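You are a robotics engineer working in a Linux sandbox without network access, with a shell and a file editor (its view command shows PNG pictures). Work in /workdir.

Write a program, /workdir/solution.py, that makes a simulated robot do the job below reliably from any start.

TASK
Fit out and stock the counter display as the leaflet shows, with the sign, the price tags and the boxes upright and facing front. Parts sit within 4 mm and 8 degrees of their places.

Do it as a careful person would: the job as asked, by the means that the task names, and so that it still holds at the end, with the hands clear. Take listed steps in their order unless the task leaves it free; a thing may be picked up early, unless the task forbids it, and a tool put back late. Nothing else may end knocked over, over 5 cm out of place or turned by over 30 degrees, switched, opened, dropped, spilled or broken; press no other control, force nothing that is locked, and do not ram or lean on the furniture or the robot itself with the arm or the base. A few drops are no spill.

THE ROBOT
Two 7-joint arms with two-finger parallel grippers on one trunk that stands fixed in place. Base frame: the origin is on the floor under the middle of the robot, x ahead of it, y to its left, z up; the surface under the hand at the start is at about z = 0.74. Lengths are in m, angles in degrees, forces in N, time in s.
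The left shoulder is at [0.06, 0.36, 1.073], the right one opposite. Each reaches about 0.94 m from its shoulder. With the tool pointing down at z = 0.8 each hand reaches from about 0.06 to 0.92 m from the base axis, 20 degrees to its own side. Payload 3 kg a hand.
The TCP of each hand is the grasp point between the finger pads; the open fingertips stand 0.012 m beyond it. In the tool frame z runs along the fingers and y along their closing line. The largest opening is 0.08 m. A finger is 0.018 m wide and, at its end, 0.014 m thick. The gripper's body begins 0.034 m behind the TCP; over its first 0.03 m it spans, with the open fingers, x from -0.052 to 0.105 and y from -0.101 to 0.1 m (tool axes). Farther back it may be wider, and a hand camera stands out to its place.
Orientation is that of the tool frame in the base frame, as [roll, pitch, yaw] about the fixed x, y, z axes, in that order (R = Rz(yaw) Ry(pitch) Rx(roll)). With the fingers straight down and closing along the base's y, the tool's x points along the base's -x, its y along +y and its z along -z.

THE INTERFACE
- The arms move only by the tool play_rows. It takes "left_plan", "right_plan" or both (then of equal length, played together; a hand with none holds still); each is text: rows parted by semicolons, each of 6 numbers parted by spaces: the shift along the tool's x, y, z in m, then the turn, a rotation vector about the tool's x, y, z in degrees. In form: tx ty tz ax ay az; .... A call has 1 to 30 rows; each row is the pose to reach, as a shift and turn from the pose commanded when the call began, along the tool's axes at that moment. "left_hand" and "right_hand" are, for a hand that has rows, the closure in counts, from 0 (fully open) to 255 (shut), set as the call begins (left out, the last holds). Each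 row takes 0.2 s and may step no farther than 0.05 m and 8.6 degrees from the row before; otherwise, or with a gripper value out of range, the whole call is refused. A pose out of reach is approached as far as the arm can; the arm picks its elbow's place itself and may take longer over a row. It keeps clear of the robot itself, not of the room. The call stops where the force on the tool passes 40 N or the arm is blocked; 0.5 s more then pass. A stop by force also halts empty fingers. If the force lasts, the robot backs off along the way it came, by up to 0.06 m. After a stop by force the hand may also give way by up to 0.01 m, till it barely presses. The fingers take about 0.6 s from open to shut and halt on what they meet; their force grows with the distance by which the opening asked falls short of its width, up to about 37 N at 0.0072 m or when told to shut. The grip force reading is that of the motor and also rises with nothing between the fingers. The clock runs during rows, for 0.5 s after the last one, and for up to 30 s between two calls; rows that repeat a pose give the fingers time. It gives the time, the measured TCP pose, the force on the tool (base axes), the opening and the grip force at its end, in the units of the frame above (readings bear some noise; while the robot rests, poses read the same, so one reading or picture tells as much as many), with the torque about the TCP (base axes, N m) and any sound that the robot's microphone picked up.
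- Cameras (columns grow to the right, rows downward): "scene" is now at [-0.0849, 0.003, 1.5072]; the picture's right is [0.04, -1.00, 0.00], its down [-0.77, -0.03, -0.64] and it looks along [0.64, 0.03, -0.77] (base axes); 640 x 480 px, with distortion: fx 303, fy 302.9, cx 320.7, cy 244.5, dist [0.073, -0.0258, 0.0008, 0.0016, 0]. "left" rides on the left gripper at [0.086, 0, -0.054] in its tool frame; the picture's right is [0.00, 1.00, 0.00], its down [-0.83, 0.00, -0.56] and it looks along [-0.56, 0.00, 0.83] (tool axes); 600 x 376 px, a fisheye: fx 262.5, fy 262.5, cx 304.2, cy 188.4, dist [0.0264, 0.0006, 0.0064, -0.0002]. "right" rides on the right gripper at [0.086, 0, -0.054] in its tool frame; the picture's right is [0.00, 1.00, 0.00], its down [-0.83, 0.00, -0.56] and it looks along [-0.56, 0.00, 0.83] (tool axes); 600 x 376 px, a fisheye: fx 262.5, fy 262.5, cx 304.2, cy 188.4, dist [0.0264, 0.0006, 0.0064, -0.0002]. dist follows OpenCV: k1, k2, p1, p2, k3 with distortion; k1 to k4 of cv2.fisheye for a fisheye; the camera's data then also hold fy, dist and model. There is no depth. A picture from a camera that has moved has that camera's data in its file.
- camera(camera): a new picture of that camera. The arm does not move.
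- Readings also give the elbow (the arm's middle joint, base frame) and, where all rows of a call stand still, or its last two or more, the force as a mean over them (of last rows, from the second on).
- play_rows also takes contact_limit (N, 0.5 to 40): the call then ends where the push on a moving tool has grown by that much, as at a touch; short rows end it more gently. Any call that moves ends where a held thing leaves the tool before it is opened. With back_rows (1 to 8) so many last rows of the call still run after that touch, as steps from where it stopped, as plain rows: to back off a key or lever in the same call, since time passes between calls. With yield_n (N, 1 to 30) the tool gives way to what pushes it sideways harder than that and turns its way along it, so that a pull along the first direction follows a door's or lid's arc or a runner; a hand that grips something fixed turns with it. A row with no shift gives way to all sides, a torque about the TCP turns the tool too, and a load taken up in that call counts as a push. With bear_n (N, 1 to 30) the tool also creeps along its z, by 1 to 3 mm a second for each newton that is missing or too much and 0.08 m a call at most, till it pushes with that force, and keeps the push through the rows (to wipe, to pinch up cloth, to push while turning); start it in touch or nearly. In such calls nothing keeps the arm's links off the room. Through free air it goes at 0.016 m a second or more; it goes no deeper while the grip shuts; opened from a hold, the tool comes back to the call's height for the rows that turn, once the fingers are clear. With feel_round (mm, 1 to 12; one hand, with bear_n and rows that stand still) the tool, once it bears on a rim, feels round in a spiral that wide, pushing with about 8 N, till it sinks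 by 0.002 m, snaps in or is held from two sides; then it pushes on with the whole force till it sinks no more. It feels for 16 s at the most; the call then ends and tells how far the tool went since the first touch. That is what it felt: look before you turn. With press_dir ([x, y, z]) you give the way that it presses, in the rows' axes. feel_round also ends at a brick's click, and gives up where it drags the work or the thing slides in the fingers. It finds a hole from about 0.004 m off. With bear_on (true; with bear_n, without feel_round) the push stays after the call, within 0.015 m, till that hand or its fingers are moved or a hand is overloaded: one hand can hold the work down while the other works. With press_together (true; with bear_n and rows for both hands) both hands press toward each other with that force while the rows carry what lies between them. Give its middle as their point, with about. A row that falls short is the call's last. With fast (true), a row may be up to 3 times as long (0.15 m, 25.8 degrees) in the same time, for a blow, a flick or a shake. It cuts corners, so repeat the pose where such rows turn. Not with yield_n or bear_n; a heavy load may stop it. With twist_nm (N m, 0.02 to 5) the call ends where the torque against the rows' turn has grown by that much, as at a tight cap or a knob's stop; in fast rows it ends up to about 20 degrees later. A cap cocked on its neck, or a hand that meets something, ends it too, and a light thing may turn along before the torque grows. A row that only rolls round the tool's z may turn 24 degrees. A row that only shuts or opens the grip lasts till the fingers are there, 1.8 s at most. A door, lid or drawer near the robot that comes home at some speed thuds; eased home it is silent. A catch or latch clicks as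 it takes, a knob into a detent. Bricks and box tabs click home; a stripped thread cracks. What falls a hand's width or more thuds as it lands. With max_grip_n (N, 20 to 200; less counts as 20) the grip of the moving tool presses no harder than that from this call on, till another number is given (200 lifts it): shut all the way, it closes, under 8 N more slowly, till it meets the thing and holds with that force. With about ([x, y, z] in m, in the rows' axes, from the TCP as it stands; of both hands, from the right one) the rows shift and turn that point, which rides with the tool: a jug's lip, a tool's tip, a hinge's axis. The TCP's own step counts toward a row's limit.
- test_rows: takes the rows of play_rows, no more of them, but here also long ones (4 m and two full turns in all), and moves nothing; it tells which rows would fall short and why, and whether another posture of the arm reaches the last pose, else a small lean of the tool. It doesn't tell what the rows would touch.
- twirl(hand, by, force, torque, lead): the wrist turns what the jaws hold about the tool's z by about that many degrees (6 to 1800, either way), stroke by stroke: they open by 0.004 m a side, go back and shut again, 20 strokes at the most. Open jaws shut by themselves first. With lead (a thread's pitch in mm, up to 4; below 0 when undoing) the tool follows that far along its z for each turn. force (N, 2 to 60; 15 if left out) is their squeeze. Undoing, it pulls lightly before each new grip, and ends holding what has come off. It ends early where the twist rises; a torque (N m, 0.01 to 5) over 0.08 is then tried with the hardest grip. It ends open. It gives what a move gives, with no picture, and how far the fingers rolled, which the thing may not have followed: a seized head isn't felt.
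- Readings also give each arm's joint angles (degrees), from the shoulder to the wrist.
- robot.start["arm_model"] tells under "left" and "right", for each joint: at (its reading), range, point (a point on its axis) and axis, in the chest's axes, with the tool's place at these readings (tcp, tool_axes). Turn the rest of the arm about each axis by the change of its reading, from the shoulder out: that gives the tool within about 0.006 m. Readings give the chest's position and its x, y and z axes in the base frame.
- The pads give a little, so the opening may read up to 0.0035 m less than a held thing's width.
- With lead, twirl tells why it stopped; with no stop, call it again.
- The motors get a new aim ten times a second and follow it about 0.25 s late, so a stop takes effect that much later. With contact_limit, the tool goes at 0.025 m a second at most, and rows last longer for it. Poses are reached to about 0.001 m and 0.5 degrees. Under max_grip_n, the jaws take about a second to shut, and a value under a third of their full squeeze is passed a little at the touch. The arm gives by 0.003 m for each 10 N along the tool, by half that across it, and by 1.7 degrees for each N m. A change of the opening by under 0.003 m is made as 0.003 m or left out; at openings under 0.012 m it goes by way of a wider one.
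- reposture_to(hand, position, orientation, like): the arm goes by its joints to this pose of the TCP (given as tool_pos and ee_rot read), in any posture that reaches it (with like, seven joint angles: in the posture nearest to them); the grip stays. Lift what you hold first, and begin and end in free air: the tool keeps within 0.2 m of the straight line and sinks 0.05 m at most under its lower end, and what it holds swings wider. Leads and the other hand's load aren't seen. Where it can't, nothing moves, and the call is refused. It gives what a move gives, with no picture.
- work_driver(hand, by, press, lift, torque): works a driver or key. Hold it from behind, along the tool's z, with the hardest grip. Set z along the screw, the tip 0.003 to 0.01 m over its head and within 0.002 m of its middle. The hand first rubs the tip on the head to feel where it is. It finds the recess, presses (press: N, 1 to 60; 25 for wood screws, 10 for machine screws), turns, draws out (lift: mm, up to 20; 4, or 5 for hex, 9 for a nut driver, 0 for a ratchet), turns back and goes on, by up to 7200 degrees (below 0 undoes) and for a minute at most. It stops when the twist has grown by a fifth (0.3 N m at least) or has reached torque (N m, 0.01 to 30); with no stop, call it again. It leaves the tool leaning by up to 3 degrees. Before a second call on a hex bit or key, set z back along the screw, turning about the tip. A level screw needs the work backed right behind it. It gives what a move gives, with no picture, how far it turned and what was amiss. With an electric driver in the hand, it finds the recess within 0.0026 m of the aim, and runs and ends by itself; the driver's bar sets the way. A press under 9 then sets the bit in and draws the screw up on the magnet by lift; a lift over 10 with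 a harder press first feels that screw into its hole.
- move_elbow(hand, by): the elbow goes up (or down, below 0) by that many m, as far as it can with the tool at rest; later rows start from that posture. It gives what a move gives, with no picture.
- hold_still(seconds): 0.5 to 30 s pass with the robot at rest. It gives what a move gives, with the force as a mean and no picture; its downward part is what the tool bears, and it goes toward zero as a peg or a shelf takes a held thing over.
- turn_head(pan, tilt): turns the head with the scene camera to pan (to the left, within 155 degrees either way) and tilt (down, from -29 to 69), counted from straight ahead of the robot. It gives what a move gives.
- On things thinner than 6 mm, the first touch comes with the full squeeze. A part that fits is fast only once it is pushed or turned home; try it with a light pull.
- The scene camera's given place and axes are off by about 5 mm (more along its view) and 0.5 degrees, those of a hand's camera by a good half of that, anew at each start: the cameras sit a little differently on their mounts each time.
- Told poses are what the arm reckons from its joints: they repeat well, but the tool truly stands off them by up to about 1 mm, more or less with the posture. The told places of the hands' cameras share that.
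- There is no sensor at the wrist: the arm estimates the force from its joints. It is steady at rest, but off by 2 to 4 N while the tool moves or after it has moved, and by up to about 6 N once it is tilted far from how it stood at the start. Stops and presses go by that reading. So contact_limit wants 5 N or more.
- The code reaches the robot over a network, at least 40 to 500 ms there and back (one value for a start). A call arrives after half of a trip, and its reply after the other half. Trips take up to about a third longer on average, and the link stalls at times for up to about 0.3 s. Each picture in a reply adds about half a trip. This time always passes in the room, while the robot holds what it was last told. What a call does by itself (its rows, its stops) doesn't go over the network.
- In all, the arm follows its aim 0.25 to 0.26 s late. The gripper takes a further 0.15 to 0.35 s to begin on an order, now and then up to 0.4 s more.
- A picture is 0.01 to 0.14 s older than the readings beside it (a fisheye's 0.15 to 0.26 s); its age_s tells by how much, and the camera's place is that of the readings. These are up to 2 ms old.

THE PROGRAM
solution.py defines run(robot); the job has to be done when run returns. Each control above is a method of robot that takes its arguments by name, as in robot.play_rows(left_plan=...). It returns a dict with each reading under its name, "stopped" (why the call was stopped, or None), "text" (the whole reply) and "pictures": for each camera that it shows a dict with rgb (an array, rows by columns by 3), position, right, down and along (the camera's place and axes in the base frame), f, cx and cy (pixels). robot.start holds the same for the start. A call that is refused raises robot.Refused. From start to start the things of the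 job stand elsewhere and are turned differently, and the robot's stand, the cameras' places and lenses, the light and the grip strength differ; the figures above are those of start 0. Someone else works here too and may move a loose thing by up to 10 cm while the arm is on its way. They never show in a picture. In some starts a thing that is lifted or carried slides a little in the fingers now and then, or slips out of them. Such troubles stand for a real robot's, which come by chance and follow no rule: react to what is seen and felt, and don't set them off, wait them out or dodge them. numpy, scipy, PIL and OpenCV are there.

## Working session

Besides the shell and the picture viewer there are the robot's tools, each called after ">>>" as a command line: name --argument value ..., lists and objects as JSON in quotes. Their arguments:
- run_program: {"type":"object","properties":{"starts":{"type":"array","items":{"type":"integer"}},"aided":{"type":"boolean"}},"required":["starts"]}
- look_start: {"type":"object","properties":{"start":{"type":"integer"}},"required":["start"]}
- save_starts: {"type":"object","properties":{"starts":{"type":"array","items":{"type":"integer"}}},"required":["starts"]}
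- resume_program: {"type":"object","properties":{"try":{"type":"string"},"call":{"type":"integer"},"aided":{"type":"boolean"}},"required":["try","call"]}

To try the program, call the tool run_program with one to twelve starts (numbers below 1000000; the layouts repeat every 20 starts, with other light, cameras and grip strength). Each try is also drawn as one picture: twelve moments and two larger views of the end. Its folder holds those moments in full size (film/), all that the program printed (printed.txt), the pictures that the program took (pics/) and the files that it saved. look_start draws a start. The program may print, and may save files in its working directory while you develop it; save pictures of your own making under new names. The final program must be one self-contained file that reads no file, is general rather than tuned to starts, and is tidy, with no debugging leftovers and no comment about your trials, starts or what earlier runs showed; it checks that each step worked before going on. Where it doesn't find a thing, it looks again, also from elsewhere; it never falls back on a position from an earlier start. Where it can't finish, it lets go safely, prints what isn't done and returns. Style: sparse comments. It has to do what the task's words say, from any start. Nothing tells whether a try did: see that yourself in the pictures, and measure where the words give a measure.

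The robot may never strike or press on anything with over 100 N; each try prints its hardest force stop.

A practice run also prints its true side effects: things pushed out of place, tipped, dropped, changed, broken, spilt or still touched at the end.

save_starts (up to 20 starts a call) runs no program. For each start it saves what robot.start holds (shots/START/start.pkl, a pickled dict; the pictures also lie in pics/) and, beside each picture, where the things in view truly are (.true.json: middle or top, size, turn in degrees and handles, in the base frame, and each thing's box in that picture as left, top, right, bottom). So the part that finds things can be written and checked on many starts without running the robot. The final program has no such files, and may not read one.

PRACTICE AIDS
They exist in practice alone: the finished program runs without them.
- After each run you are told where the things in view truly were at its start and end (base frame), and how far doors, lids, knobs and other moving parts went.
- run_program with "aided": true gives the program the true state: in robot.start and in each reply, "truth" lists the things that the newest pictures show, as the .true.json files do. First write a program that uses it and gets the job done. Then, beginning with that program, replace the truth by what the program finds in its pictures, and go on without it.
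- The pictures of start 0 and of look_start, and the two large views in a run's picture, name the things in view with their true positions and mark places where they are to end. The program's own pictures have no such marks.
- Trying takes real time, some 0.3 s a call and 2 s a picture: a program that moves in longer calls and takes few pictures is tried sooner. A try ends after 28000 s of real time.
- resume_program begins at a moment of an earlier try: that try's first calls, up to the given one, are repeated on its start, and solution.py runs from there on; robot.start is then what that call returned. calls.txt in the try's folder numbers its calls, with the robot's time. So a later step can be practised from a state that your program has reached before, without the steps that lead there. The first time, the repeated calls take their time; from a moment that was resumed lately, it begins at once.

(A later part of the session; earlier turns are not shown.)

>>> run_program --starts '[150,151,152,153,154,155,156,157,158,159,160,163]' --aided true

```text
start 150: the program ran to its end; ended at 1336 s after 698 calls; force stops 0; side effects: none; picture: runs/046_start150/film.png
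truly, at the start (base frame, m): counter display middle [0.613, 0.019, 0.797], turned -93.0 degrees; white price tag middle [0.327, -0.028, 0.779], turned -90.0 degrees; red price tag middle [0.329, 0.192, 0.779], turned -90.0 degrees; yellow price tag middle [0.327, -0.138, 0.779], turned -90.0 degrees; green price tag middle [0.328, 0.082, 0.779], turned -90.0 degrees; shelf divider middle [0.387, 0.201, 0.784], turned -90.0 degrees; shelf divider middle [0.385, -0.149, 0.784], turned -90.0 degrees; header sign middle [0.386, 0.026, 0.825], turned -90.0 degrees; mini cling film roll middle [0.4, 0.379, 0.767], turned 0.0 degrees; mini cling film roll middle [0.403, 0.467, 0.767], turned -4.0 degrees; mini cling film roll middle [0.406, 0.555, 0.767], turned -1.0 degrees; mini cling film box middle [0.624, 0.351, 0.766], turned -1.0 degrees; mini cling film box middle [0.627, 0.426, 0.766], turned -3.0 degrees; mini cling film box middle [0.63, 0.501, 0.766], turned -1.0 degrees; mini cling film box middle [0.632, 0.576, 0.766], turned -3.0 degrees; snack bag roll middle [0.5, -0.33, 0.767], turned -177.0 degrees
truly, at the end (base frame, m): counter display middle [0.613, 0.019, 0.797], turned -93.0 degrees; white price tag middle [0.473, 0.139, 0.777], turned -93.0 degrees; red price tag middle [0.462, -0.085, 0.777], turned -93.0 degrees; yellow price tag middle [0.62, 0.132, 0.838], turned -93.0 degrees; green price tag middle [0.609, -0.093, 0.838], turned -93.0 degrees; shelf divider middle [0.54, 0.023, 0.798], turned -3.0 degrees; shelf divider middle [0.687, 0.016, 0.859], turned 177.0 degrees; header sign middle [0.76, 0.011, 0.9], turned -93.0 degrees; mini cling film roll middle [0.577, 0.135, 0.787], turned 87.0 degrees; mini cling film roll middle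 [0.545, 0.135, 0.82], turned 87.0 degrees; mini cling film roll middle [0.513, 0.138, 0.787], turned -93.0 degrees; mini cling film box middle [0.724, 0.126, 0.892], turned -93.0 degrees; mini cling film box middle [0.663, 0.13, 0.892], turned -93.0 degrees; mini cling film box middle [0.663, 0.13, 0.847], turned -92.0 degrees; snack bag roll middle [0.566, -0.091, 0.787], turned -93.0 degrees; snack bag roll middle [0.534, -0.089, 0.82], turned 87.0 degrees
The display is fitted out and stocked.

start 151: the program ran to its end; ended at 1356 s after 689 calls; force stops 0; side effects: none; picture: runs/046_start151/film.png
truly, at the start (base frame, m): counter display middle [0.632, 0.096, 0.797], turned -91.0 degrees; white price tag middle [0.373, 0.02, 0.779], turned -90.0 degrees; red price tag middle [0.373, 0.24, 0.779], turned -90.0 degrees; yellow price tag middle [0.373, -0.09, 0.779], turned -90.0 degrees; green price tag middle [0.373, 0.13, 0.779], turned -90.0 degrees; shelf divider middle [0.431, 0.25, 0.784], turned -90.0 degrees; shelf divider middle [0.431, -0.1, 0.784], turned -90.0 degrees; header sign middle [0.431, 0.075, 0.825], turned -90.0 degrees; mini cling film roll middle [0.469, 0.413, 0.767], turned 1.0 degrees; mini cling film roll middle [0.471, 0.501, 0.767], turned -3.0 degrees; mini cling film roll middle [0.473, 0.589, 0.767], turned 0.0 degrees; mini cling film box middle [0.693, 0.387, 0.766], turned 0.0 degrees; mini cling film box middle [0.695, 0.462, 0.766], turned -2.0 degrees; mini cling film box middle [0.697, 0.537, 0.766], turned -1.0 degrees; mini cling film box middle [0.698, 0.612, 0.766], turned -3.0 degrees; snack bag roll middle [0.464, -0.256, 0.767], turned -178.0 degrees
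truly, at the end (base frame, m): counter display middle [0.632, 0.096, 0.797], turned -91.0 degrees; white price tag middle [0.488, 0.211, 0.777], turned -91.0 degrees; red price tag middle [0.483, -0.013, 0.777], turned -92.0 degrees; yellow price tag middle [0.636, 0.208, 0.838], turned -91.0 degrees; green price tag middle [0.631, -0.016, 0.838], turned -92.0 degrees; shelf divider middle [0.558, 0.098, 0.798], turned -1.0 degrees; shelf divider middle [0.706, 0.094, 0.859], turned 179.0 degrees; header sign middle [0.779, 0.092, 0.9], turned -91.0 degrees; mini cling film roll middle [0.561, 0.21, 0.82], turned -91.0 degrees; mini cling film roll middle [0.593, 0.211, 0.787], turned -91.0 degrees; mini cling film roll middle [0.529, 0.21, 0.787], turned -91.0 degrees; mini cling film box middle [0.676, 0.208, 0.892], turned -91.0 degrees; mini cling film box middle [0.677, 0.208, 0.847], turned -91.0 degrees; mini cling film box middle [0.74, 0.205, 0.892], turned -91.0 degrees; mini cling film box middle [0.741, 0.205, 0.847], turned -91.0 degrees; snack bag roll middle [0.524, -0.014, 0.787], turned 89.0 degrees
The display is fitted out and stocked.

start 152: the program ran to its end; ended at 1483 s after 720 calls; force stops 0; side effects: none; picture: runs/046_start152/film.png
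truly, at the start (base frame, m): counter display middle [0.65, 0.175, 0.797], turned -87.0 degrees; white price tag middle [0.358, 0.076, 0.779], turned -90.0 degrees; red price tag middle [0.359, 0.296, 0.779], turned -90.0 degrees; yellow price tag middle [0.358, -0.034, 0.779], turned -90.0 degrees; green price tag middle [0.358, 0.186, 0.779], turned -90.0 degrees; shelf divider middle [0.417, 0.306, 0.784], turned -90.0 degrees; shelf divider middle [0.416, -0.044, 0.784], turned -90.0 degrees; header sign middle [0.416, 0.131, 0.825], turned -90.0 degrees; mini cling film roll middle [0.473, 0.517, 0.767], turned 5.0 degrees; mini cling film roll middle [0.468, 0.605, 0.767], turned 1.0 degrees; mini cling film roll middle [0.464, 0.693, 0.767], turned 4.0 degrees; mini cling film box middle [0.698, 0.508, 0.766], turned 4.0 degrees; mini cling film box middle [0.695, 0.583, 0.766], turned 2.0 degrees; mini cling film box middle [0.691, 0.658, 0.766], turned 3.0 degrees; mini cling film box middle [0.687, 0.733, 0.766], turned 1.0 degrees; snack bag roll middle [0.583, -0.155, 0.767], turned -178.0 degrees
truly, at the end (base frame, m): counter display middle [0.65, 0.175, 0.797], turned -87.0 degrees; white price tag middle [0.497, 0.28, 0.777], turned -86.0 degrees; red price tag middle [0.51, 0.054, 0.777], turned -87.0 degrees; yellow price tag middle [0.645, 0.287, 0.838], turned -87.0 degrees; green price tag middle [0.658, 0.064, 0.838], turned -87.0 degrees; shelf divider middle [0.724, 0.18, 0.859], turned 3.0 degrees; shelf divider middle [0.576, 0.171, 0.798], turned -177.0 degrees; header sign middle [0.796, 0.183, 0.9], turned -87.0 degrees; mini cling film roll middle [0.538, 0.283, 0.787], turned -87.0 degrees; mini cling film roll middle [0.57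, 0.283, 0.82], turned -87.0 degrees; mini cling film roll middle [0.602, 0.284, 0.787], turned -87.0 degrees; mini cling film box middle [0.688, 0.29, 0.892], turned -87.0 degrees; mini cling film box middle [0.687, 0.29, 0.847], turned -87.0 degrees; mini cling film box middle [0.748, 0.294, 0.892], turned -86.0 degrees; mini cling film box middle [0.748, 0.293, 0.847], turned -87.0 degrees; snack bag roll middle [0.583, 0.058, 0.82], turned 93.0 degrees
The display is fitted out and stocked.

start 153: the program ran to its end; ended at 1531 s after 754 calls; force stops 0; side effects: none; picture: runs/046_start153/film.png
truly, at the start (base frame, m): counter display middle [0.599, 0.038, 0.797], turned -87.0 degrees; white price tag middle [0.298, -0.023, 0.779], turned -90.0 degrees; red price tag middle [0.297, 0.197, 0.779], turned -90.0 degrees; yellow price tag middle [0.298, -0.133, 0.779], turned -90.0 degrees; green price tag middle [0.297, 0.087, 0.779], turned -90.0 degrees; shelf divider middle [0.355, 0.207, 0.784], turned -90.0 degrees; shelf divider middle [0.356, -0.143, 0.784], turned -90.0 degrees; header sign middle [0.356, 0.032, 0.825], turned -90.0 degrees; mini cling film roll middle [0.408, 0.356, 0.767], turned 1.0 degrees; mini cling film roll middle [0.409, 0.444, 0.767], turned -3.0 degrees; mini cling film roll middle [0.41, 0.532, 0.767], turned 0.0 degrees; mini cling film box middle [0.633, 0.333, 0.766], turned 0.0 degrees; mini cling film box middle [0.634, 0.408, 0.766], turned -2.0 degrees; mini cling film box middle [0.635, 0.483, 0.766], turned 0.0 degrees; mini cling film box middle [0.635, 0.558, 0.766], turned -2.0 degrees; snack bag roll middle [0.445, -0.329, 0.767], turned -175.0 degrees
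truly, at the end (base frame, m): counter display middle [0.599, 0.038, 0.797], turned -87.0 degrees; white price tag middle [0.447, 0.143, 0.777], turned -87.0 degrees; red price tag middle [0.459, -0.081, 0.777], turned -87.0 degrees; yellow price tag middle [0.595, 0.151, 0.838], turned -87.0 degrees; green price tag middle [0.607, -0.074, 0.838], turned -87.0 degrees; shelf divider middle [0.526, 0.034, 0.798], turned 3.0 degrees; shelf divider middle [0.673, 0.042, 0.859], turned -177.0 degrees; header sign middle [0.746, 0.045, 0.9], turned -87.0 degrees; mini cling film roll middle [0.52, 0.147, 0.82], turned -87.0 degrees; mini cling film roll middle [0.488, 0.145, 0.787], turned 93.0 degrees; mini cling film roll middle [0.552, 0.149, 0.787], turned -87.0 degrees; mini cling film box middle [0.635, 0.152, 0.892], turned -87.0 degrees; mini cling film box middle [0.639, 0.152, 0.847], turned -87.0 degrees; mini cling film box middle [0.7, 0.155, 0.892], turned -87.0 degrees; snack bag roll middle [0.563, -0.077, 0.787], turned 93.0 degrees; snack bag roll middle [0.5, -0.08, 0.787], turned 93.0 degrees
box, back: stopped in row 7 (left hand): the held thing left the tool; the commanded pose is now the measured one
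The display is fitted out and stocked.

start 154: the program ran to its end; ended at 1641 s after 752 calls; force stops 0; side effects: none; picture: runs/046_start154/film.png
truly, at the start (base frame, m): counter display middle [0.69, 0.01, 0.797], turned -91.0 degrees; white price tag middle [0.431, -0.029, 0.779], turned -90.0 degrees; red price tag middle [0.431, 0.191, 0.779], turned -90.0 degrees; yellow price tag middle [0.431, -0.139, 0.779], turned -90.0 degrees; green price tag middle [0.431, 0.081, 0.779], turned -90.0 degrees; shelf divider middle [0.489, 0.202, 0.784], turned -90.0 degrees; shelf divider middle [0.489, -0.148, 0.784], turned -90.0 degrees; header sign middle [0.489, 0.027, 0.825], turned -90.0 degrees; mini cling film roll middle [0.515, 0.365, 0.767], turned 1.0 degrees; mini cling film roll middle [0.517, 0.453, 0.767], turned -3.0 degrees; mini cling film roll middle [0.518, 0.541, 0.767], turned 0.0 degrees; mini cling film box middle [0.74, 0.341, 0.766], turned 0.0 degrees; mini cling film box middle [0.741, 0.416, 0.766], turned -2.0 degrees; mini cling film box middle [0.742, 0.491, 0.766], turned 0.0 degrees; mini cling film box middle [0.744, 0.566, 0.766], turned -2.0 degrees; snack bag roll middle [0.528, -0.3, 0.767], turned -179.0 degrees
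truly, at the end (base frame, m): counter display middle [0.69, 0.01, 0.797], turned -91.0 degrees; white price tag middle [0.545, 0.126, 0.777], turned -91.0 degrees; red price tag middle [0.541, -0.099, 0.777], turned -91.0 degrees; yellow price tag middle [0.693, 0.123, 0.838], turned -91.0 degrees; green price tag middle [0.689, -0.101, 0.838], turned -91.0 degrees; shelf divider middle [0.763, 0.009, 0.859], turned -1.0 degrees; shelf divider middle [0.617, 0.012, 0.798], turned 179.0 degrees; header sign middle [0.837, 0.007, 0.9], turned -91.0 degrees; mini cling film roll middle [0.618, 0.124, 0.821], turned 89.0 degrees; mini cling film roll middle [0.587, 0.124, 0.787], turned -91.0 degrees; mini cling film roll middle [0.65, 0.123, 0.787], turned -91.0 degrees; mini cling film box middle [0.736, 0.121, 0.892], turned -91.0 degrees; mini cling film box middle [0.735, 0.121, 0.847], turned -91.0 degrees; mini cling film box middle [0.797, 0.12, 0.892], turned -91.0 degrees; snack bag roll middle [0.646, -0.101, 0.787], turned -91.0 degrees; snack bag roll middle [0.614, -0.1, 0.82], turned -91.0 degrees
top box, front: stopped in row 7 (left hand): the held thing left the tool; the commanded pose is now the measured one
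The display is fitted out and stocked.

start 155: the program ran to its end; ended at 1433 s after 689 calls; force stops 0; side effects: none; picture: runs/046_start155/film.png
truly, at the start (base frame, m): counter display middle [0.587, 0.098, 0.797], turned -91.0 degrees; white price tag middle [0.314, 0.066, 0.779], turned -90.0 degrees; red price tag middle [0.316, 0.286, 0.779], turned -90.0 degrees; yellow price tag middle [0.314, -0.044, 0.779], turned -90.0 degrees; green price tag middle [0.315, 0.176, 0.779], turned -90.0 degrees; shelf divider middle [0.374, 0.296, 0.784], turned -90.0 degrees; shelf divider middle [0.372, -0.054, 0.784], turned -90.0 degrees; header sign middle [0.373, 0.121, 0.825], turned -90.0 degrees; mini cling film roll middle [0.424, 0.457, 0.767], turned 0.0 degrees; mini cling film roll middle [0.427, 0.545, 0.767], turned -4.0 degrees; mini cling film roll middle [0.43, 0.633, 0.767], turned -1.0 degrees; mini cling film box middle [0.648, 0.428, 0.766], turned -1.0 degrees; mini cling film box middle [0.651, 0.503, 0.766], turned -3.0 degrees; mini cling film box middle [0.654, 0.578, 0.766], turned -2.0 degrees; mini cling film box middle [0.656, 0.653, 0.766], turned -4.0 degrees; snack bag roll middle [0.41, -0.22, 0.767], turned -176.0 degrees
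truly, at the end (base frame, m): counter display middle [0.587, 0.098, 0.797], turned -91.0 degrees; white price tag middle [0.443, 0.214, 0.777], turned -91.0 degrees; red price tag middle [0.439, -0.013, 0.777], turned -91.0 degrees; yellow price tag middle [0.591, 0.211, 0.838], turned -91.0 degrees; green price tag middle [0.587, -0.014, 0.838], turned -91.0 degrees; shelf divider middle [0.515, 0.099, 0.798], turned -1.0 degrees; shelf divider middle [0.662, 0.096, 0.859], turned 179.0 degrees; header sign middle [0.734, 0.094, 0.9], turned -91.0 degrees; mini cling film roll middle [0.516, 0.211, 0.821], turned 89.0 degrees; mini cling film roll middle [0.484, 0.213, 0.787], turned -91.0 degrees; mini cling film roll middle [0.548, 0.212, 0.787], turned -91.0 degrees; mini cling film box middle [0.634, 0.209, 0.892], turned -91.0 degrees; mini cling film box middle [0.633, 0.209, 0.847], turned -91.0 degrees; mini cling film box middle [0.694, 0.207, 0.892], turned -91.0 degrees; snack bag roll middle [0.543, -0.013, 0.787], turned 89.0 degrees; snack bag roll middle [0.48, -0.013, 0.787], turned 89.0 degrees
The display is fitted out and stocked.

start 156: the program ran to its end; ended at 1383 s after 698 calls; force stops 0; side effects: none; picture: runs/046_start156/film.png
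truly, at the start (base frame, m): counter display middle [0.635, 0.084, 0.797], turned -92.0 degrees; white price tag middle [0.354, 0.019, 0.779], turned -88.0 degrees; red price tag middle [0.347, 0.239, 0.779], turned -88.0 degrees; yellow price tag middle [0.357, -0.091, 0.779], turned -88.0 degrees; green price tag middle [0.35, 0.129, 0.779], turned -88.0 degrees; shelf divider middle [0.404, 0.251, 0.784], turned -88.0 degrees; shelf divider middle [0.415, -0.099, 0.784], turned -88.0 degrees; header sign middle [0.41, 0.076, 0.825], turned -88.0 degrees; mini cling film roll middle [0.465, 0.418, 0.767], turned 1.0 degrees; mini cling film roll middle [0.467, 0.506, 0.767], turned -3.0 degrees; mini cling film roll middle [0.469, 0.594, 0.767], turned 0.0 degrees; mini cling film box middle [0.689, 0.392, 0.766], turned 0.0 degrees; mini cling film box middle [0.691, 0.467, 0.766], turned -2.0 degrees; mini cling film box middle [0.693, 0.542, 0.766], turned -1.0 degrees; mini cling film box middle [0.695, 0.617, 0.766], turned -3.0 degrees; snack bag roll middle [0.478, -0.269, 0.767], turned -177.0 degrees
truly, at the end (base frame, m): counter display middle [0.635, 0.084, 0.797], turned -92.0 degrees; white price tag middle [0.493, 0.202, 0.777], turned -92.0 degrees; red price tag middle [0.484, -0.023, 0.777], turned -92.0 degrees; yellow price tag middle [0.641, 0.196, 0.838], turned -92.0 degrees; green price tag middle [0.632, -0.028, 0.838], turned -92.0 degrees; shelf divider middle [0.562, 0.087, 0.798], turned -2.0 degrees; shelf divider middle [0.709, 0.081, 0.859], turned 178.0 degrees; header sign middle [0.781, 0.077, 0.9], turned -92.0 degrees; mini cling film roll middle [0.565, 0.199, 0.82], turned -92.0 degrees; mini cling film roll middle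 [0.534, 0.199, 0.787], turned -92.0 degrees; mini cling film roll middle [0.597, 0.199, 0.787], turned -92.0 degrees; mini cling film box middle [0.683, 0.195, 0.892], turned -92.0 degrees; mini cling film box middle [0.683, 0.195, 0.847], turned -92.0 degrees; mini cling film box middle [0.745, 0.192, 0.892], turned -92.0 degrees; snack bag roll middle [0.589, -0.026, 0.787], turned -92.0 degrees; snack bag roll middle [0.525, -0.023, 0.787], turned 88.0 degrees
The display is fitted out and stocked.

start 157: the program ran to its end; ended at 1548 s after 753 calls; force stops 0; side effects: none; picture: runs/046_start157/film.png
truly, at the start (base frame, m): counter display middle [0.59, 0.028, 0.797], turned -93.0 degrees; white price tag middle [0.311, -0.03, 0.779], turned -90.0 degrees; red price tag middle [0.312, 0.19, 0.779], turned -90.0 degrees; yellow price tag middle [0.31, -0.14, 0.779], turned -90.0 degrees; green price tag middle [0.311, 0.08, 0.779], turned -90.0 degrees; shelf divider middle [0.37, 0.2, 0.784], turned -90.0 degrees; shelf divider middle [0.368, -0.15, 0.784], turned -90.0 degrees; header sign middle [0.369, 0.025, 0.825], turned -90.0 degrees; mini cling film roll middle [0.422, 0.351, 0.767], turned 5.0 degrees; mini cling film roll middle [0.417, 0.439, 0.767], turned 1.0 degrees; mini cling film roll middle [0.412, 0.527, 0.767], turned 4.0 degrees; mini cling film box middle [0.648, 0.343, 0.766], turned 4.0 degrees; mini cling film box middle [0.643, 0.418, 0.766], turned 2.0 degrees; mini cling film box middle [0.639, 0.493, 0.766], turned 4.0 degrees; mini cling film box middle [0.635, 0.568, 0.766], turned 2.0 degrees; snack bag roll middle [0.463, -0.305, 0.767], turned 178.0 degrees
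truly, at the end (base frame, m): counter display middle [0.59, 0.028, 0.797], turned -93.0 degrees; white price tag middle [0.449, 0.147, 0.777], turned -93.0 degrees; red price tag middle [0.438, -0.078, 0.777], turned -92.0 degrees; yellow price tag middle [0.597, 0.139, 0.838], turned -93.0 degrees; green price tag middle [0.586, -0.086, 0.838], turned -93.0 degrees; shelf divider middle [0.517, 0.031, 0.798], turned -3.0 degrees; shelf divider middle [0.664, 0.024, 0.859], turned 177.0 degrees; header sign middle [0.735, 0.02, 0.9], turned -93.0 degrees; mini cling film roll middle [0.554, 0.142, 0.787], turned -93.0 degrees; mini cling film roll middle [0.49, 0.145, 0.787], turned 87.0 degrees; mini cling film roll middle [0.522, 0.145, 0.821], turned -93.0 degrees; mini cling film box middle [0.64, 0.137, 0.892], turned -92.0 degrees; mini cling film box middle [0.64, 0.138, 0.847], turned -93.0 degrees; mini cling film box middle [0.702, 0.134, 0.892], turned -94.0 degrees; snack bag roll middle [0.543, -0.084, 0.787], turned -93.0 degrees; snack bag roll middle [0.479, -0.08, 0.787], turned 87.0 degrees
The display is fitted out and stocked.

start 158: the program ran to its end; ended at 1493 s after 683 calls; force stops 0; side effects: none; picture: runs/046_start158/film.png
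truly, at the start (base frame, m): counter display middle [0.591, 0.157, 0.797], turned -93.0 degrees; white price tag middle [0.323, 0.12, 0.779], turned -90.0 degrees; red price tag middle [0.323, 0.34, 0.779], turned -90.0 degrees; yellow price tag middle [0.323, 0.01, 0.779], turned -90.0 degrees; green price tag middle [0.323, 0.23, 0.779], turned -90.0 degrees; shelf divider middle [0.381, 0.35, 0.784], turned -90.0 degrees; shelf divider middle [0.381, 0.0, 0.784], turned -90.0 degrees; header sign middle [0.381, 0.175, 0.825], turned -90.0 degrees; mini cling film roll middle [0.425, 0.507, 0.767], turned 6.0 degrees; mini cling film roll middle [0.419, 0.595, 0.767], turned 2.0 degrees; mini cling film roll middle [0.412, 0.683, 0.767], turned 5.0 degrees; mini cling film box middle [0.651, 0.503, 0.766], turned 5.0 degrees; mini cling film box middle [0.646, 0.578, 0.766], turned 3.0 degrees; mini cling film box middle [0.64, 0.653, 0.766], turned 5.0 degrees; mini cling film box middle [0.635, 0.728, 0.766], turned 3.0 degrees; snack bag roll middle [0.462, -0.16, 0.767], turned 178.0 degrees
truly, at the end (base frame, m): counter display middle [0.591, 0.157, 0.797], turned -93.0 degrees; white price tag middle [0.45, 0.276, 0.777], turned -92.0 degrees; red price tag middle [0.44, 0.051, 0.777], turned -93.0 degrees; yellow price tag middle [0.598, 0.269, 0.838], turned -93.0 degrees; green price tag middle [0.588, 0.044, 0.838], turned -93.0 degrees; shelf divider middle [0.518, 0.16, 0.798], turned -3.0 degrees; shelf divider middle [0.666, 0.154, 0.859], turned 177.0 degrees; header sign middle [0.736, 0.149, 0.9], turned -93.0 degrees; mini cling film roll middle [0.523, 0.272, 0.821], turned 87.0 degrees; mini cling film roll middle [0.491, 0.274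, 0.787], turned 87.0 degrees; mini cling film roll middle [0.555, 0.271, 0.787], turned -93.0 degrees; mini cling film box middle [0.702, 0.264, 0.892], turned -92.0 degrees; mini cling film box middle [0.64, 0.267, 0.892], turned -93.0 degrees; mini cling film box middle [0.64, 0.265, 0.847], turned -92.0 degrees; snack bag roll middle [0.513, 0.049, 0.821], turned -92.0 degrees; snack bag roll middle [0.481, 0.049, 0.787], turned 87.0 degrees
The display is fitted out and stocked.

start 159: the program ran to its end; ended at 1452 s after 728 calls; force stops 0; side effects: none; picture: runs/046_start159/film.png
truly, at the start (base frame, m): counter display middle [0.706, 0.05, 0.797], turned -91.0 degrees; white price tag middle [0.433, -0.024, 0.779], turned -83.0 degrees; red price tag middle [0.408, 0.194, 0.779], turned -83.0 degrees; yellow price tag middle [0.446, -0.134, 0.779], turned -83.0 degrees; green price tag middle [0.421, 0.085, 0.779], turned -83.0 degrees; shelf divider middle [0.465, 0.211, 0.784], turned -83.0 degrees; shelf divider middle [0.505, -0.137, 0.784], turned -83.0 degrees; header sign middle [0.485, 0.037, 0.825], turned -83.0 degrees; mini cling film roll middle [0.515, 0.374, 0.767], turned 2.0 degrees; mini cling film roll middle [0.515, 0.462, 0.767], turned -2.0 degrees; mini cling film roll middle [0.515, 0.55, 0.767], turned 1.0 degrees; mini cling film box middle [0.74, 0.354, 0.766], turned 1.0 degrees; mini cling film box middle [0.74, 0.429, 0.766], turned -1.0 degrees; mini cling film box middle [0.74, 0.504, 0.766], turned 1.0 degrees; mini cling film box middle [0.74, 0.579, 0.766], turned -1.0 degrees; snack bag roll middle [0.566, -0.327, 0.767], turned -179.0 degrees
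truly, at the end (base frame, m): counter display middle [0.706, 0.05, 0.797], turned -91.0 degrees; white price tag middle [0.561, 0.164, 0.777], turned -91.0 degrees; red price tag middle [0.558, -0.061, 0.777], turned -91.0 degrees; yellow price tag middle [0.709, 0.163, 0.838], turned -91.0 degrees; green price tag middle [0.706, -0.062, 0.838], turned -91.0 degrees; shelf divider middle [0.781, 0.049, 0.859], turned 179.0 degrees; shelf divider middle [0.632, 0.051, 0.798], turned 180.0 degrees; header sign middle [0.855, 0.047, 0.9], turned -91.0 degrees; mini cling film roll middle [0.633, 0.161, 0.821], turned -91.0 degrees; mini cling film roll middle [0.602, 0.165, 0.787], turned -91.0 degrees; mini cling film roll middle [0.665, 0.162, 0.787], turned -91.0 degrees; mini cling film box middle [0.752, 0.162, 0.892], turned -91.0 degrees; mini cling film box middle [0.813, 0.16, 0.892], turned -91.0 degrees; mini cling film box middle [0.751, 0.161, 0.847], turned -91.0 degrees; snack bag roll middle [0.663, -0.061, 0.787], turned -91.0 degrees; snack bag roll middle [0.599, -0.061, 0.787], turned -91.0 degrees
top box, back: stopped in row 5 (left hand): the held thing left the tool; the commanded pose is now the measured one
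The display is fitted out and stocked.

start 160: the program ran to its end; ended at 2158 s after 806 calls; force stops 0; side effects: none; picture: runs/046_start160/film.png
truly, at the start (base frame, m): counter display middle [0.699, -0.027, 0.797], turned 1.0 degrees; white price tag middle [0.353, -0.029, 0.779], turned -93.0 degrees; red price tag middle [0.366, 0.19, 0.779], turned -93.0 degrees; yellow price tag middle [0.347, -0.139, 0.779], turned -93.0 degrees; green price tag middle [0.359, 0.08, 0.779], turned -93.0 degrees; shelf divider middle [0.424, 0.197, 0.784], turned -93.0 degrees; shelf divider middle [0.404, -0.152, 0.784], turned -93.0 degrees; header sign middle [0.414, 0.022, 0.825], turned -93.0 degrees; mini cling film roll middle [0.412, 0.37, 0.767], turned 2.0 degrees; mini cling film roll middle [0.413, 0.458, 0.767], turned -2.0 degrees; mini cling film roll middle [0.413, 0.546, 0.767], turned 1.0 degrees; mini cling film box middle [0.637, 0.349, 0.766], turned 1.0 degrees; mini cling film box middle [0.637, 0.424, 0.766], turned -1.0 degrees; mini cling film box middle [0.638, 0.499, 0.766], turned 0.0 degrees; mini cling film box middle [0.638, 0.574, 0.766], turned -2.0 degrees; snack bag roll middle [0.418, -0.309, 0.767], turned -177.0 degrees
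truly, at the end (base frame, m): counter display middle [0.698, -0.026, 0.797], turned 1.0 degrees; white price tag middle [0.589, -0.174, 0.777], turned 1.0 degrees; red price tag middle [0.813, -0.17, 0.777], turned 1.0 degrees; yellow price tag middle [0.586, -0.026, 0.838], turned 1.0 degrees; green price tag middle [0.81, -0.022, 0.838], turned 1.0 degrees; shelf divider middle [0.7, -0.098, 0.798], turned 91.0 degrees; shelf divider middle [0.697, 0.049, 0.859], turned -89.0 degrees; header sign middle [0.696, 0.123, 0.9], turned 1.0 degrees; mini cling film roll middle [0.588, -0.069, 0.787], turned -179.0 degrees; mini cling film roll middle [0.588, -0.133, 0.787], turned -179.0 degrees; mini cling film roll middle [0.589, -0.101, 0.82], turned -179.0 degrees; mini cling film box middle [0.584, 0.077, 0.847], turned 2.0 degrees; mini cling film box middle [0.585, 0.077, 0.892], turned 1.0 degrees; mini cling film box middle [0.585, 0.013, 0.892], turned 1.0 degrees; mini cling film box middle [0.586, 0.018, 0.847], turned 1.0 degrees; snack bag roll middle [0.812, -0.066, 0.787], turned 1.0 degrees
green roll, back: no hand can take it there
green roll, back: no hand can take it there
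green roll, back: no hand can take it there
green roll, back: no hand can take it there
green roll, back: no hand can take it there
green roll, back: no hand can take it there
green roll, back: no hand can take it there
Not done: green roll, back

start 163: the program ran to its end; ended at 1478 s after 758 calls; force stops 0; side effects: none; picture: runs/046_start163/film.png
truly, at the start (base frame, m): counter display middle [0.675, 0.076, 0.797], turned -90.0 degrees; white price tag middle [0.371, 0.005, 0.779], turned -94.0 degrees; red price tag middle [0.385, 0.224, 0.779], turned -94.0 degrees; yellow price tag middle [0.364, -0.105, 0.779], turned -94.0 degrees; green price tag middle [0.378, 0.115, 0.779], turned -94.0 degrees; shelf divider middle [0.443, 0.231, 0.784], turned -94.0 degrees; shelf divider middle [0.421, -0.119, 0.784], turned -94.0 degrees; header sign middle [0.432, 0.056, 0.825], turned -94.0 degrees; mini cling film roll middle [0.47, 0.405, 0.767], turned 6.0 degrees; mini cling film roll middle [0.465, 0.492, 0.767], turned 2.0 degrees; mini cling film roll middle [0.459, 0.58, 0.767], turned 5.0 degrees; mini cling film box middle [0.696, 0.398, 0.766], turned 5.0 degrees; mini cling film box middle [0.691, 0.473, 0.766], turned 3.0 degrees; mini cling film box middle [0.687, 0.548, 0.766], turned 4.0 degrees; mini cling film box middle [0.682, 0.623, 0.766], turned 2.0 degrees; snack bag roll middle [0.529, -0.272, 0.767], turned -178.0 degrees
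truly, at the end (base frame, m): counter display middle [0.675, 0.076, 0.797], turned -90.0 degrees; white price tag middle [0.529, 0.187, 0.777], turned -90.0 degrees; red price tag middle [0.53, -0.038, 0.777], turned -90.0 degrees; yellow price tag middle [0.677, 0.19, 0.838], turned -90.0 degrees; green price tag middle [0.678, -0.036, 0.838], turned -89.0 degrees; shelf divider middle [0.75, 0.076, 0.859], turned 0.0 degrees; shelf divider middle [0.602, 0.076, 0.798], turned -180.0 degrees; header sign middle [0.821, 0.076, 0.9], turned -90.0 degrees; mini cling film roll middle [0.601, 0.188, 0.821], turned 90.0 degrees; mini cling film roll middle [0.57, 0.188, 0.787], turned -90.0 degrees; mini cling film roll middle [0.633, 0.189, 0.787], turned -90.0 degrees; mini cling film box middle [0.718, 0.189, 0.892], turned -90.0 degrees; mini cling film box middle [0.719, 0.19, 0.847], turned -90.0 degrees; mini cling film box middle [0.779, 0.189, 0.892], turned -90.0 degrees; snack bag roll middle [0.634, -0.036, 0.787], turned -90.0 degrees; snack bag roll middle [0.603, -0.037, 0.82], turned -90.0 degrees
The display is fitted out and stocked.
```

```bash
cd /workdir; ls runs | tail -15; python3 dev/anom.py '046_*' | grep -v ' scan ' | head -150
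```

```text
043_start133
044_start137
045_start137
046_start150
046_start151
046_start152
046_start153
046_start154
046_start155
046_start156
046_start157
046_start158
046_start159
046_start160
046_start163
== 046_start150
white tag: l c0.9 s-1 cam-1 ln0 rl0 rel[-0 -0] t=398
  down p47 #248 short15.1 F[0.6 0.0 0.2] stopped in row 7 (left hand):  q[30 19 -2 143 2 18 -66]
box, back: l c3.1 s-39 cam-1 ln0 rl0 rel[-0 0] t=517
  note p61 #316 STRAIGHTEN left [-2.5 -1.2 -0.0 0.0 0.0 0.5]
silver roll, top: l c3.8 s-29 cam-1 ln5 rl15 rel[-7 8] t=1251
FINAL 2 unseen; silver roll, front [-1.6 -1.5 0.4]; silver roll, back [-1.6 0.6 0.4]
== 046_start151
white tag: l c1.0 s-0 cam-1 ln0 rl0 rel[0 0] t=410
  down p48 #247 short15.6 F[-1.8 -1.4 1.5] stopped in row 6 (left hand):  q[12 18 6 145 -6 17 -68]
box, front: l c4.4 s-33 cam-1 ln-1 rl0 rel[0 18] t=635
  watch p68 #352 op44.8 F[0.4 -1.6 0.2] true[-1.9 -0.2 -5.0] y0 t5 d[-0.9 0.0 0.6 0.0 1.8 0.0]
top box, front: l c5.3 s-81 cam-1 ln9 rl0 rel[0 19] t=744
  note p79 #397 ORIENT (0, 0) [1 -1 0 0 -3 -3 0 0]
silver roll, back: l c10.3 s-67 cam-1 ln-2 rl34 rel[-9 11] t=1072
  watch p119 #578 op45.8 F[-0.3 -0.4 -0.5] true[-0.4 0.5 -3.1] y1 t12 d[-0.0 0.0 0.0 0.0 -0.0 -0.0]
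silver roll, top: l c3.6 s-22 cam-1 ln1 rl18 rel[-5 8] t=1272
FINAL 2 unseen; top box, front [-0.4 -2.5 0.4]; silver roll, back [-1.6 0.6 0.5]
== 046_start152
lower divider: r c0.9 s-1 cam-1 ln0 rl0 rel[0 0] t=180
  pre p20 #88 sup0.61 [0.9 -0.4 0.0 0.0 0.1 0.1] e0.67 true[1.8 4.1 -0.0] y-3 t0
  again p21 #90 sup0.92 [1.5 2.4 -0.4 -0.0 0.1 -2.9] e0.97 true[1.1 1.3 0.4] y0 t0
green tag: r c1.4 s7 cam+1 ln-0 rl0 rel[-0 0] t=394
  post p44 #230 sup0.83 [-3.7 0.6 0.0 0.0 -0.0 0.0] e0.69 true[3.1 0.1 0.2] y-0 t0
white tag: l c1.0 s2 cam-1 ln0 rl0 rel[0 0] t=489
  down p50 #266 short16.0 F[-1.9 -0.9 -1.5] stopped in row 6 (left hand):  q[30 18 -16 147 17 16 -88]
top box, front: l c5.8 s-87 cam-1 ln13 rl0 rel[0 20] t=806
  note p81 #414 ORIENT (0, 0) [0 -1 0 0 -4 -4 0 0]
silver roll, top: l c3.2 s-25 cam-1 ln1 rl14 rel[-7 7] t=1381
FINAL 2 unseen; silver roll, front [-1.7 -1.6 0.4]; sign [0.3 -1.1 1.2]
== 046_start153
green tag: r c1.0 s1 cam+1 ln-0 rl0 rel[0 0] t=363
  down p41 #213 short16.7 F[-0.8 1.1 -0.9] stopped in row 6 (right hand): q[34 28 -7 113 5 39 -69]
white tag: l c0.9 s-1 cam-1 ln0 rl0 rel[0 0] t=433
  down p47 #252 short15.2 F[-0.7 -0.9 0.9] stopped in row 6 (left hand):  q[14 18 13 147 -13 16 -48]
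red tag: r c3.5 s8 cam+1 ln-0 rl0 rel[0 0] t=507
  down p53 #289 short17.0 F[1.2 0.4 2.2] stopped in row 6 (right hand): q[33 21 1 140 -0 20 -58]
box, back: l c3.1 s-39 cam-1 ln0 rl0 rel[0 0] t=578
  note p57 #313 CARRY stopped in row 7 (left hand): the held thing left the tool
top box, back: l c1.5 s-32 cam-1 ln0 rl0 rel[-0 0] t=736
  watch p77 #398 op44.8 F[0.5 -0.1 0.0] true[0.8 0.3 3.0] y0 t0 d[-0.2 0.0 -2.5 0.0 1.6 0.0]
top box, front: l c4.8 s-85 cam-1 ln0 rl0 rel[0 19] t=789
  watch p83 #425 op44.8 F[-0.1 -0.8 -1.9] true[-2.5 -1.1 -7.1] y-0 t5 d[-0.0 0.0 0.0 -0.0 -0.0 0.0]
  watch p84 #428 op44.8 F[1.1 -0.9 -0.2] true[-2.9 1.2 -12.0] y-0 t8 d[-0.0 0.0 0.0 -0.0 -0.0 0.0]
  post p85 #437 sup0.98 [-4.5 1.0 0.0 0.0 -0.0 0.1] e0.93 true[0.2 -0.1 0.2] y-0 t0
  note p86 #439 off [-4.3 0.5 0.8 0.0 0.0 0.2] true[-4.4 0.9 0.2] y-0 t0
top box, front: l c7.6 s-27 cam-1 ln0 rl0 rel[0 22] t=849
  note p93 #468 off [-0.1 -4.1 0.4 0.0 0.1 0.2] true[0.4 -3.4 0.2] y-0 t0
  note p93 #468 STRAIGHTEN left [0.0 4.1 -0.0 0.0 0.0 -0.2]
silver roll, top: l c4.4 s-25 cam-1 ln-1 rl14 rel[-8 9] t=1442
FINAL 2 unseen; box, front [0.8 2.0 0.2]; top box, front [0.6 -2.0 0.2]
== 046_start154
red tag: r c1.3 s1 cam+1 ln-0 rl0 rel[0 0] t=520
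  down p53 #282 short17.5 F[-0.5 -0.8 -1.2] stopped in row 6 (right hand): q[36 28 -7 127 8 26 -66]
  down p53 #283 short16.8 F[-1.0 -0.5 1.8] stopped in row 5 (right hand): q[36 28 -7 127 8 26 -66]
top box, front: l c4.9 s-84 cam-1 ln0 rl0 rel[0 21] t=792
  note p80 #410 CARRY stopped in row 7 (left hand): the held thing left the tool
top box, front: l c8.2 s-8 cam+1 ln17 rl0 rel[0 20] t=848
  pre p83 #424 sup0.63 [-0.9 -1.5 0.3 0.0 -0.0 0.9] e0.48 true[0.8 3.0 8.4] y-2 t10
  again p84 #426 sup0.97 [-1.5 0.9 8.7 -9.5 3.2 -0.9] e0.94 true[1.4 0.7 -0.0] y0 t10
top box, front: l c8.0 s-5 cam+1 ln27 rl0 rel[0 22] t=876
  pre p85 #428 sup1.00 [-0.4 -0.1 -0.5 0.0 -0.0 0.0] e0.98 true[1.9 0.8 0.5] y0 t10
  gripped p87 #440 op44.8 F[0.6 -2.4 1.2] true[1.8 1.1 0.4] y0 t10 d[0.0 0.0 -0.0 0.0 -0.0 -0.0]
red roll, front: r c3.8 s49 cam+1 ln-2 rl17 rel[-7 8] t=1244
  note p121 #610 off [-1.9 -2.2 0.9 -0.0 0.0 -0.2] true[-2.1 62.3 0.5] y-0 t60
silver roll, front: l c3.4 s-51 cam-1 ln1 rl16 rel[-5 6] t=1410
  pre p128 #645 sup0.32 [-2.4 2.8 0.0 0.0 0.1 -2.9] e0.69 true[1.4 5.4 0.2] y4 t92
  again p129 #648 sup0.96 [-1.9 7.5 0.5 -0.0 -0.0 0.5] e0.91 true[1.3 0.6 -0.3] y1 t92
silver roll, top: l c3.4 s-29 cam-1 ln0 rl14 rel[-6 9] t=1543
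FINAL 2 unseen; green tag [-1.5 -1.5 0.3]; red tag [-1.3 -1.6 -0.5]
== 046_start155
red tag: r c4.6 s11 cam+1 ln-0 rl0 rel[0 -0] t=470
  down p54 #264 short18.5 F[2.2 -1.4 -0.8] stopped in row 5 (right hand): q[45 23 -4 135 4 22 -50]
  down p54 #265 short17.3 F[1.6 -0.4 1.4] stopped in row 5 (right hand): q[45 23 -3 135 4 22 -50]
top box, back: l c1.6 s-32 cam-1 ln0 rl0 rel[0 -0] t=674
  watch p75 #363 op44.9 F[0.4 -0.7 0.3] true[0.7 -0.3 3.6] y0 t0 d[-0.1 0.0 -2.9 0.0 1.7 -0.0]
top box, front: l c5.2 s-80 cam-1 ln8 rl0 rel[0 18] t=728
  note p79 #378 ORIENT (0, 0) [1 -1 0 0 -3 -3 0 0]
red roll, top: r c2.6 s33 cam+1 ln-3 rl11 rel[0 7] t=1269
  slide p131 #636 m0.78 [0.1 0.4 3.1]
silver roll, top: l c3.3 s-27 cam-1 ln0 rl14 rel[-6 6] t=1335
FINAL 2 unseen; sign [1.3 -0.3 1.1]; top box, back [1.6 -0.6 0.2]
== 046_start156
green roll, top: r c1.5 s36 cam+1 ln0 rl-0 rel[-0 0] t=862
  slide p98 #475 m0.70 [-0.4 -1.1 3.8]
  watch p98 #475 op42.9 F[0.8 1.2 0.0]  d[-0.0 -0.0 -1.2 -0.0 3.8 -0.0]
silver roll, front: l c3.9 s-51 cam-1 ln0 rl13 rel[-4 11] t=1154
  note p123 #606 PUSH left 2.5208466175718756
red roll, top: r c2.5 s23 cam+1 ln-0 rl9 rel[-0 8] t=1234
  near p126 #627 sup0.76 [0.1 -0.2 -0.1 -0.0 -0.0 0.0] e0.24
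silver roll, top: l c3.4 s-26 cam-1 ln0 rl16 rel[-5 8] t=1299
FINAL 2 unseen; red roll, front [-1.5 -1.9 0.3]; sign [1.6 -1.1 1.1]
== 046_start157
yellow tag: l c1.6 s-9 cam-1 ln0 rl0 rel[0 -0] t=303
  down p36 #174 short16.8 F[-2.0 0.5 -0.1] stopped in row 6 (left hand):  q[15 23 6 121 -4 36 -68]
  down p36 #175 short15.4 F[-2.8 -0.9 -1.8] stopped in row 5 (left hand):  q[15 24 6 121 -4 36 -68]
green tag: r c1.0 s1 cam+1 ln-0 rl0 rel[-0 0] t=377
  down p45 #230 short17.0 F[-1.5 -1.1 2.1] stopped in row 6 (right hand): q[34 25 -7 118 6 36 -63]
  down p45 #231 short16.3 F[-2.3 -1.5 1.7] stopped in row 5 (right hand): q[34 26 -7 118 6 37 -63]
top box, front: l c5.2 s-89 cam-1 ln8 rl0 rel[0 22] t=780
  note p82 #413 ORIENT (0, 0) [1 -1 0 0 -3 -3 0 0]
  near p83 #419 sup0.75 [-4.4 -0.3 -0.4 0.0 -0.0 0.5] e0.97 true[4.0 0.5 0.4] y-0 t0
  note p86 #426 ORIENT (0, 0) [1 -1 0 0 -3 -3 0 0]
green roll, top: r c1.5 s36 cam+1 ln-0 rl0 rel[-0 0] t=1004
  sight p108 #530 sup0.38/254 [-1.4 2.1 -0.0 -0.1]
red roll, back: l c6.4 s71 cam+1 ln-0 rl28 rel[-5 11] t=1059
  watch p114 #561 op42.2 F[-1.0 -0.9 -1.3] true[0.3 -4.2 -6.0] y-2 t48 d[0.0 0.0 -0.0 -0.0 0.0 0.0]
silver roll, top: l c3.7 s-23 cam-1 ln1 rl16 rel[-4 10] t=1442
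  note p147 #730 STRAIGHTEN left [0.0 -2.5 -0.0 0.0 0.0 1.7]
FINAL 2 unseen; sign [1.0 -2.1 1.1]; red roll, back [1.6 0.6 0.3]
== 046_start158
sign: l c1.6 s-22 cam-1 ln0 rl0 rel[0 0] t=243
  note p31 #146 off [2.0 -4.3 0.2 0.0 -0.1 -0.1] true[0.7 -0.8 1.3] y-0 t2
yellow tag: l c0.9 s-1 cam-1 ln0 rl0 rel[0 0] t=318
  watch p35 #161 op2.6 F[-0.9 -0.4 0.5] true[2.5 1.0 -6.8] y0 t0 d[-3.1 -0.2 -0.1 0.0 0.0 -0.1]
  watch p36 #167 op2.6 F[-2.4 0.3 3.8] true[3.0 0.7 -6.6] y-0 t0 d[-3.1 -0.2 -0.0 -0.1 0.0 -0.1]
  down p36 #171 short24.2 F[-0.3 -2.5 2.5] stopped in row 3 (left hand):  q[28 19 -18 128 10 34 -89]
  down p36 #172 short20.0 F[-0.6 -0.8 -0.5] stopped in row 7 (left hand):  q[27 20 -17 128 10 34 -90]
  shown p37 #176 sup1.00 [3.5 -0.0 -6.1 0.0 -7.9 -0.0] e1.00 true[0.4 0.1 0.6] y0 t8 th0 n57
  watch p39 #180 op2.6 F[-2.4 -0.9 1.0] true[-1.4 1.4 0.8] y0 t1 d[2.1 -0.1 -6.1 -0.1 -7.9 0.0]
  watch p40 #186 op2.6 F[-1.5 -0.1 -0.6] true[-1.2 0.4 0.4] y-0 t0 d[2.0 -0.1 -6.1 -0.1 -7.9 0.1]
silver roll, front: l c3.8 s49 cam+1 ln5 rl4 rel[-7 7] t=1262
  slide p125 #596 m0.75 [-1.8 6.7 8.3]
  watch p125 #596 op45.8 F[-2.0 -1.0 -0.1] true[-0.5 -0.4 10.3] y0 t49 d[0.2 -0.0 -13.9 -0.0 8.3 -0.0]
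silver roll, top: l c3.5 s-24 cam-1 ln1 rl15 rel[-6 6] t=1398
FINAL 2 unseen; sign [1.7 -2.1 1.3]; box, front [2.5 0.2 0.4]
== 046_start159
sign: l c14.4 s-89 cam-1 ln55 rl0 rel[0 0] t=242
  post p32 #154 sup0.92 [2.3 4.6 0.1 0.0 -0.5 -0.5] e1.00 true[-0.6 -2.0 0.9] y-0 t2
  note p33 #158 off [0.9 4.1 1.0 -0.0 0.1 0.1] true[1.3 2.7 0.9] y-0 t2
white tag: l c1.1 s-1 cam-1 ln0 rl0 rel[0 0] t=449
  down p50 #249 short14.6 F[-0.9 -1.8 0.1] stopped in row 7 (left hand):  q[7 27 12 129 -13 25 -60]
  down p50 #250 short14.6 F[-1.7 -1.8 0.3] stopped in row 5 (left hand):  q[7 27 13 129 -13 25 -60]
red tag: r c1.3 s1 cam+1 ln-0 rl0 rel[0 0] t=520
  down p57 #294 short16.9 F[0.4 1.8 2.0] stopped in row 6 (right hand): q[34 31 -3 120 4 29 -61]
  down p57 #295 short16.2 F[-0.4 2.0 2.5] stopped in row 5 (right hand): q[34 31 -3 120 3 29 -60]
top box, back: l c3.3 s-33 cam-1 ln0 rl0 rel[0 0] t=713
  note p77 #385 CARRY stopped in row 5 (left hand): the held thing left the tool
red roll, front: r c3.3 s49 cam+1 ln-0 rl15 rel[-5 6] t=1087
  slide p121 #579 m0.75 [-0.2 0.8 4.6]
  watch p121 #579 op42.0 F[-0.9 1.0 0.7] true[3.6 -66.0 -81.7] y1 t55 d[-0.4 -0.0 -4.8 -0.0 4.6 -0.0]
silver roll, front: l c3.5 s-53 cam-1 ln-0 rl14 rel[-6 7] t=1228
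  pre p129 #621 sup0.16 [2.3 1.0 0.0 -0.0 0.0 2.2] e0.32 true[0.0 16.9 0.2] y5 t120
  again p130 #623 sup0.31 [2.7 6.2 0.0 0.0 -0.2 6.1] e0.31 true[0.3 11.7 0.1] y1 t120
red roll, top: r c2.5 s25 cam+1 ln-0 rl11 rel[-0 8] t=1293
  slide p142 #668 m0.69 [-0.4 1.3 4.0]
  watch p142 #668 op42.0 F[-0.7 0.0 0.5] true[2.3 -31.4 -118.7] y0 t55 d[0.1 0.0 -3.1 -0.0 4.0 0.0]
silver roll, top: l c2.9 s-24 cam-1 ln0 rl14 rel[-6 6] t=1348
  pre p144 #682 sup0.11 [0.1 1.8 0.0 -0.0 -0.0 -1.0] e0.27 true[0.6 -24.6 0.2] y1 t18
  again p145 #684 sup0.28 [0.6 -13.8 0.1 -0.0 -0.0 -6.3] e0.59 true[0.6 -9.0 0.1] y6 t18
```

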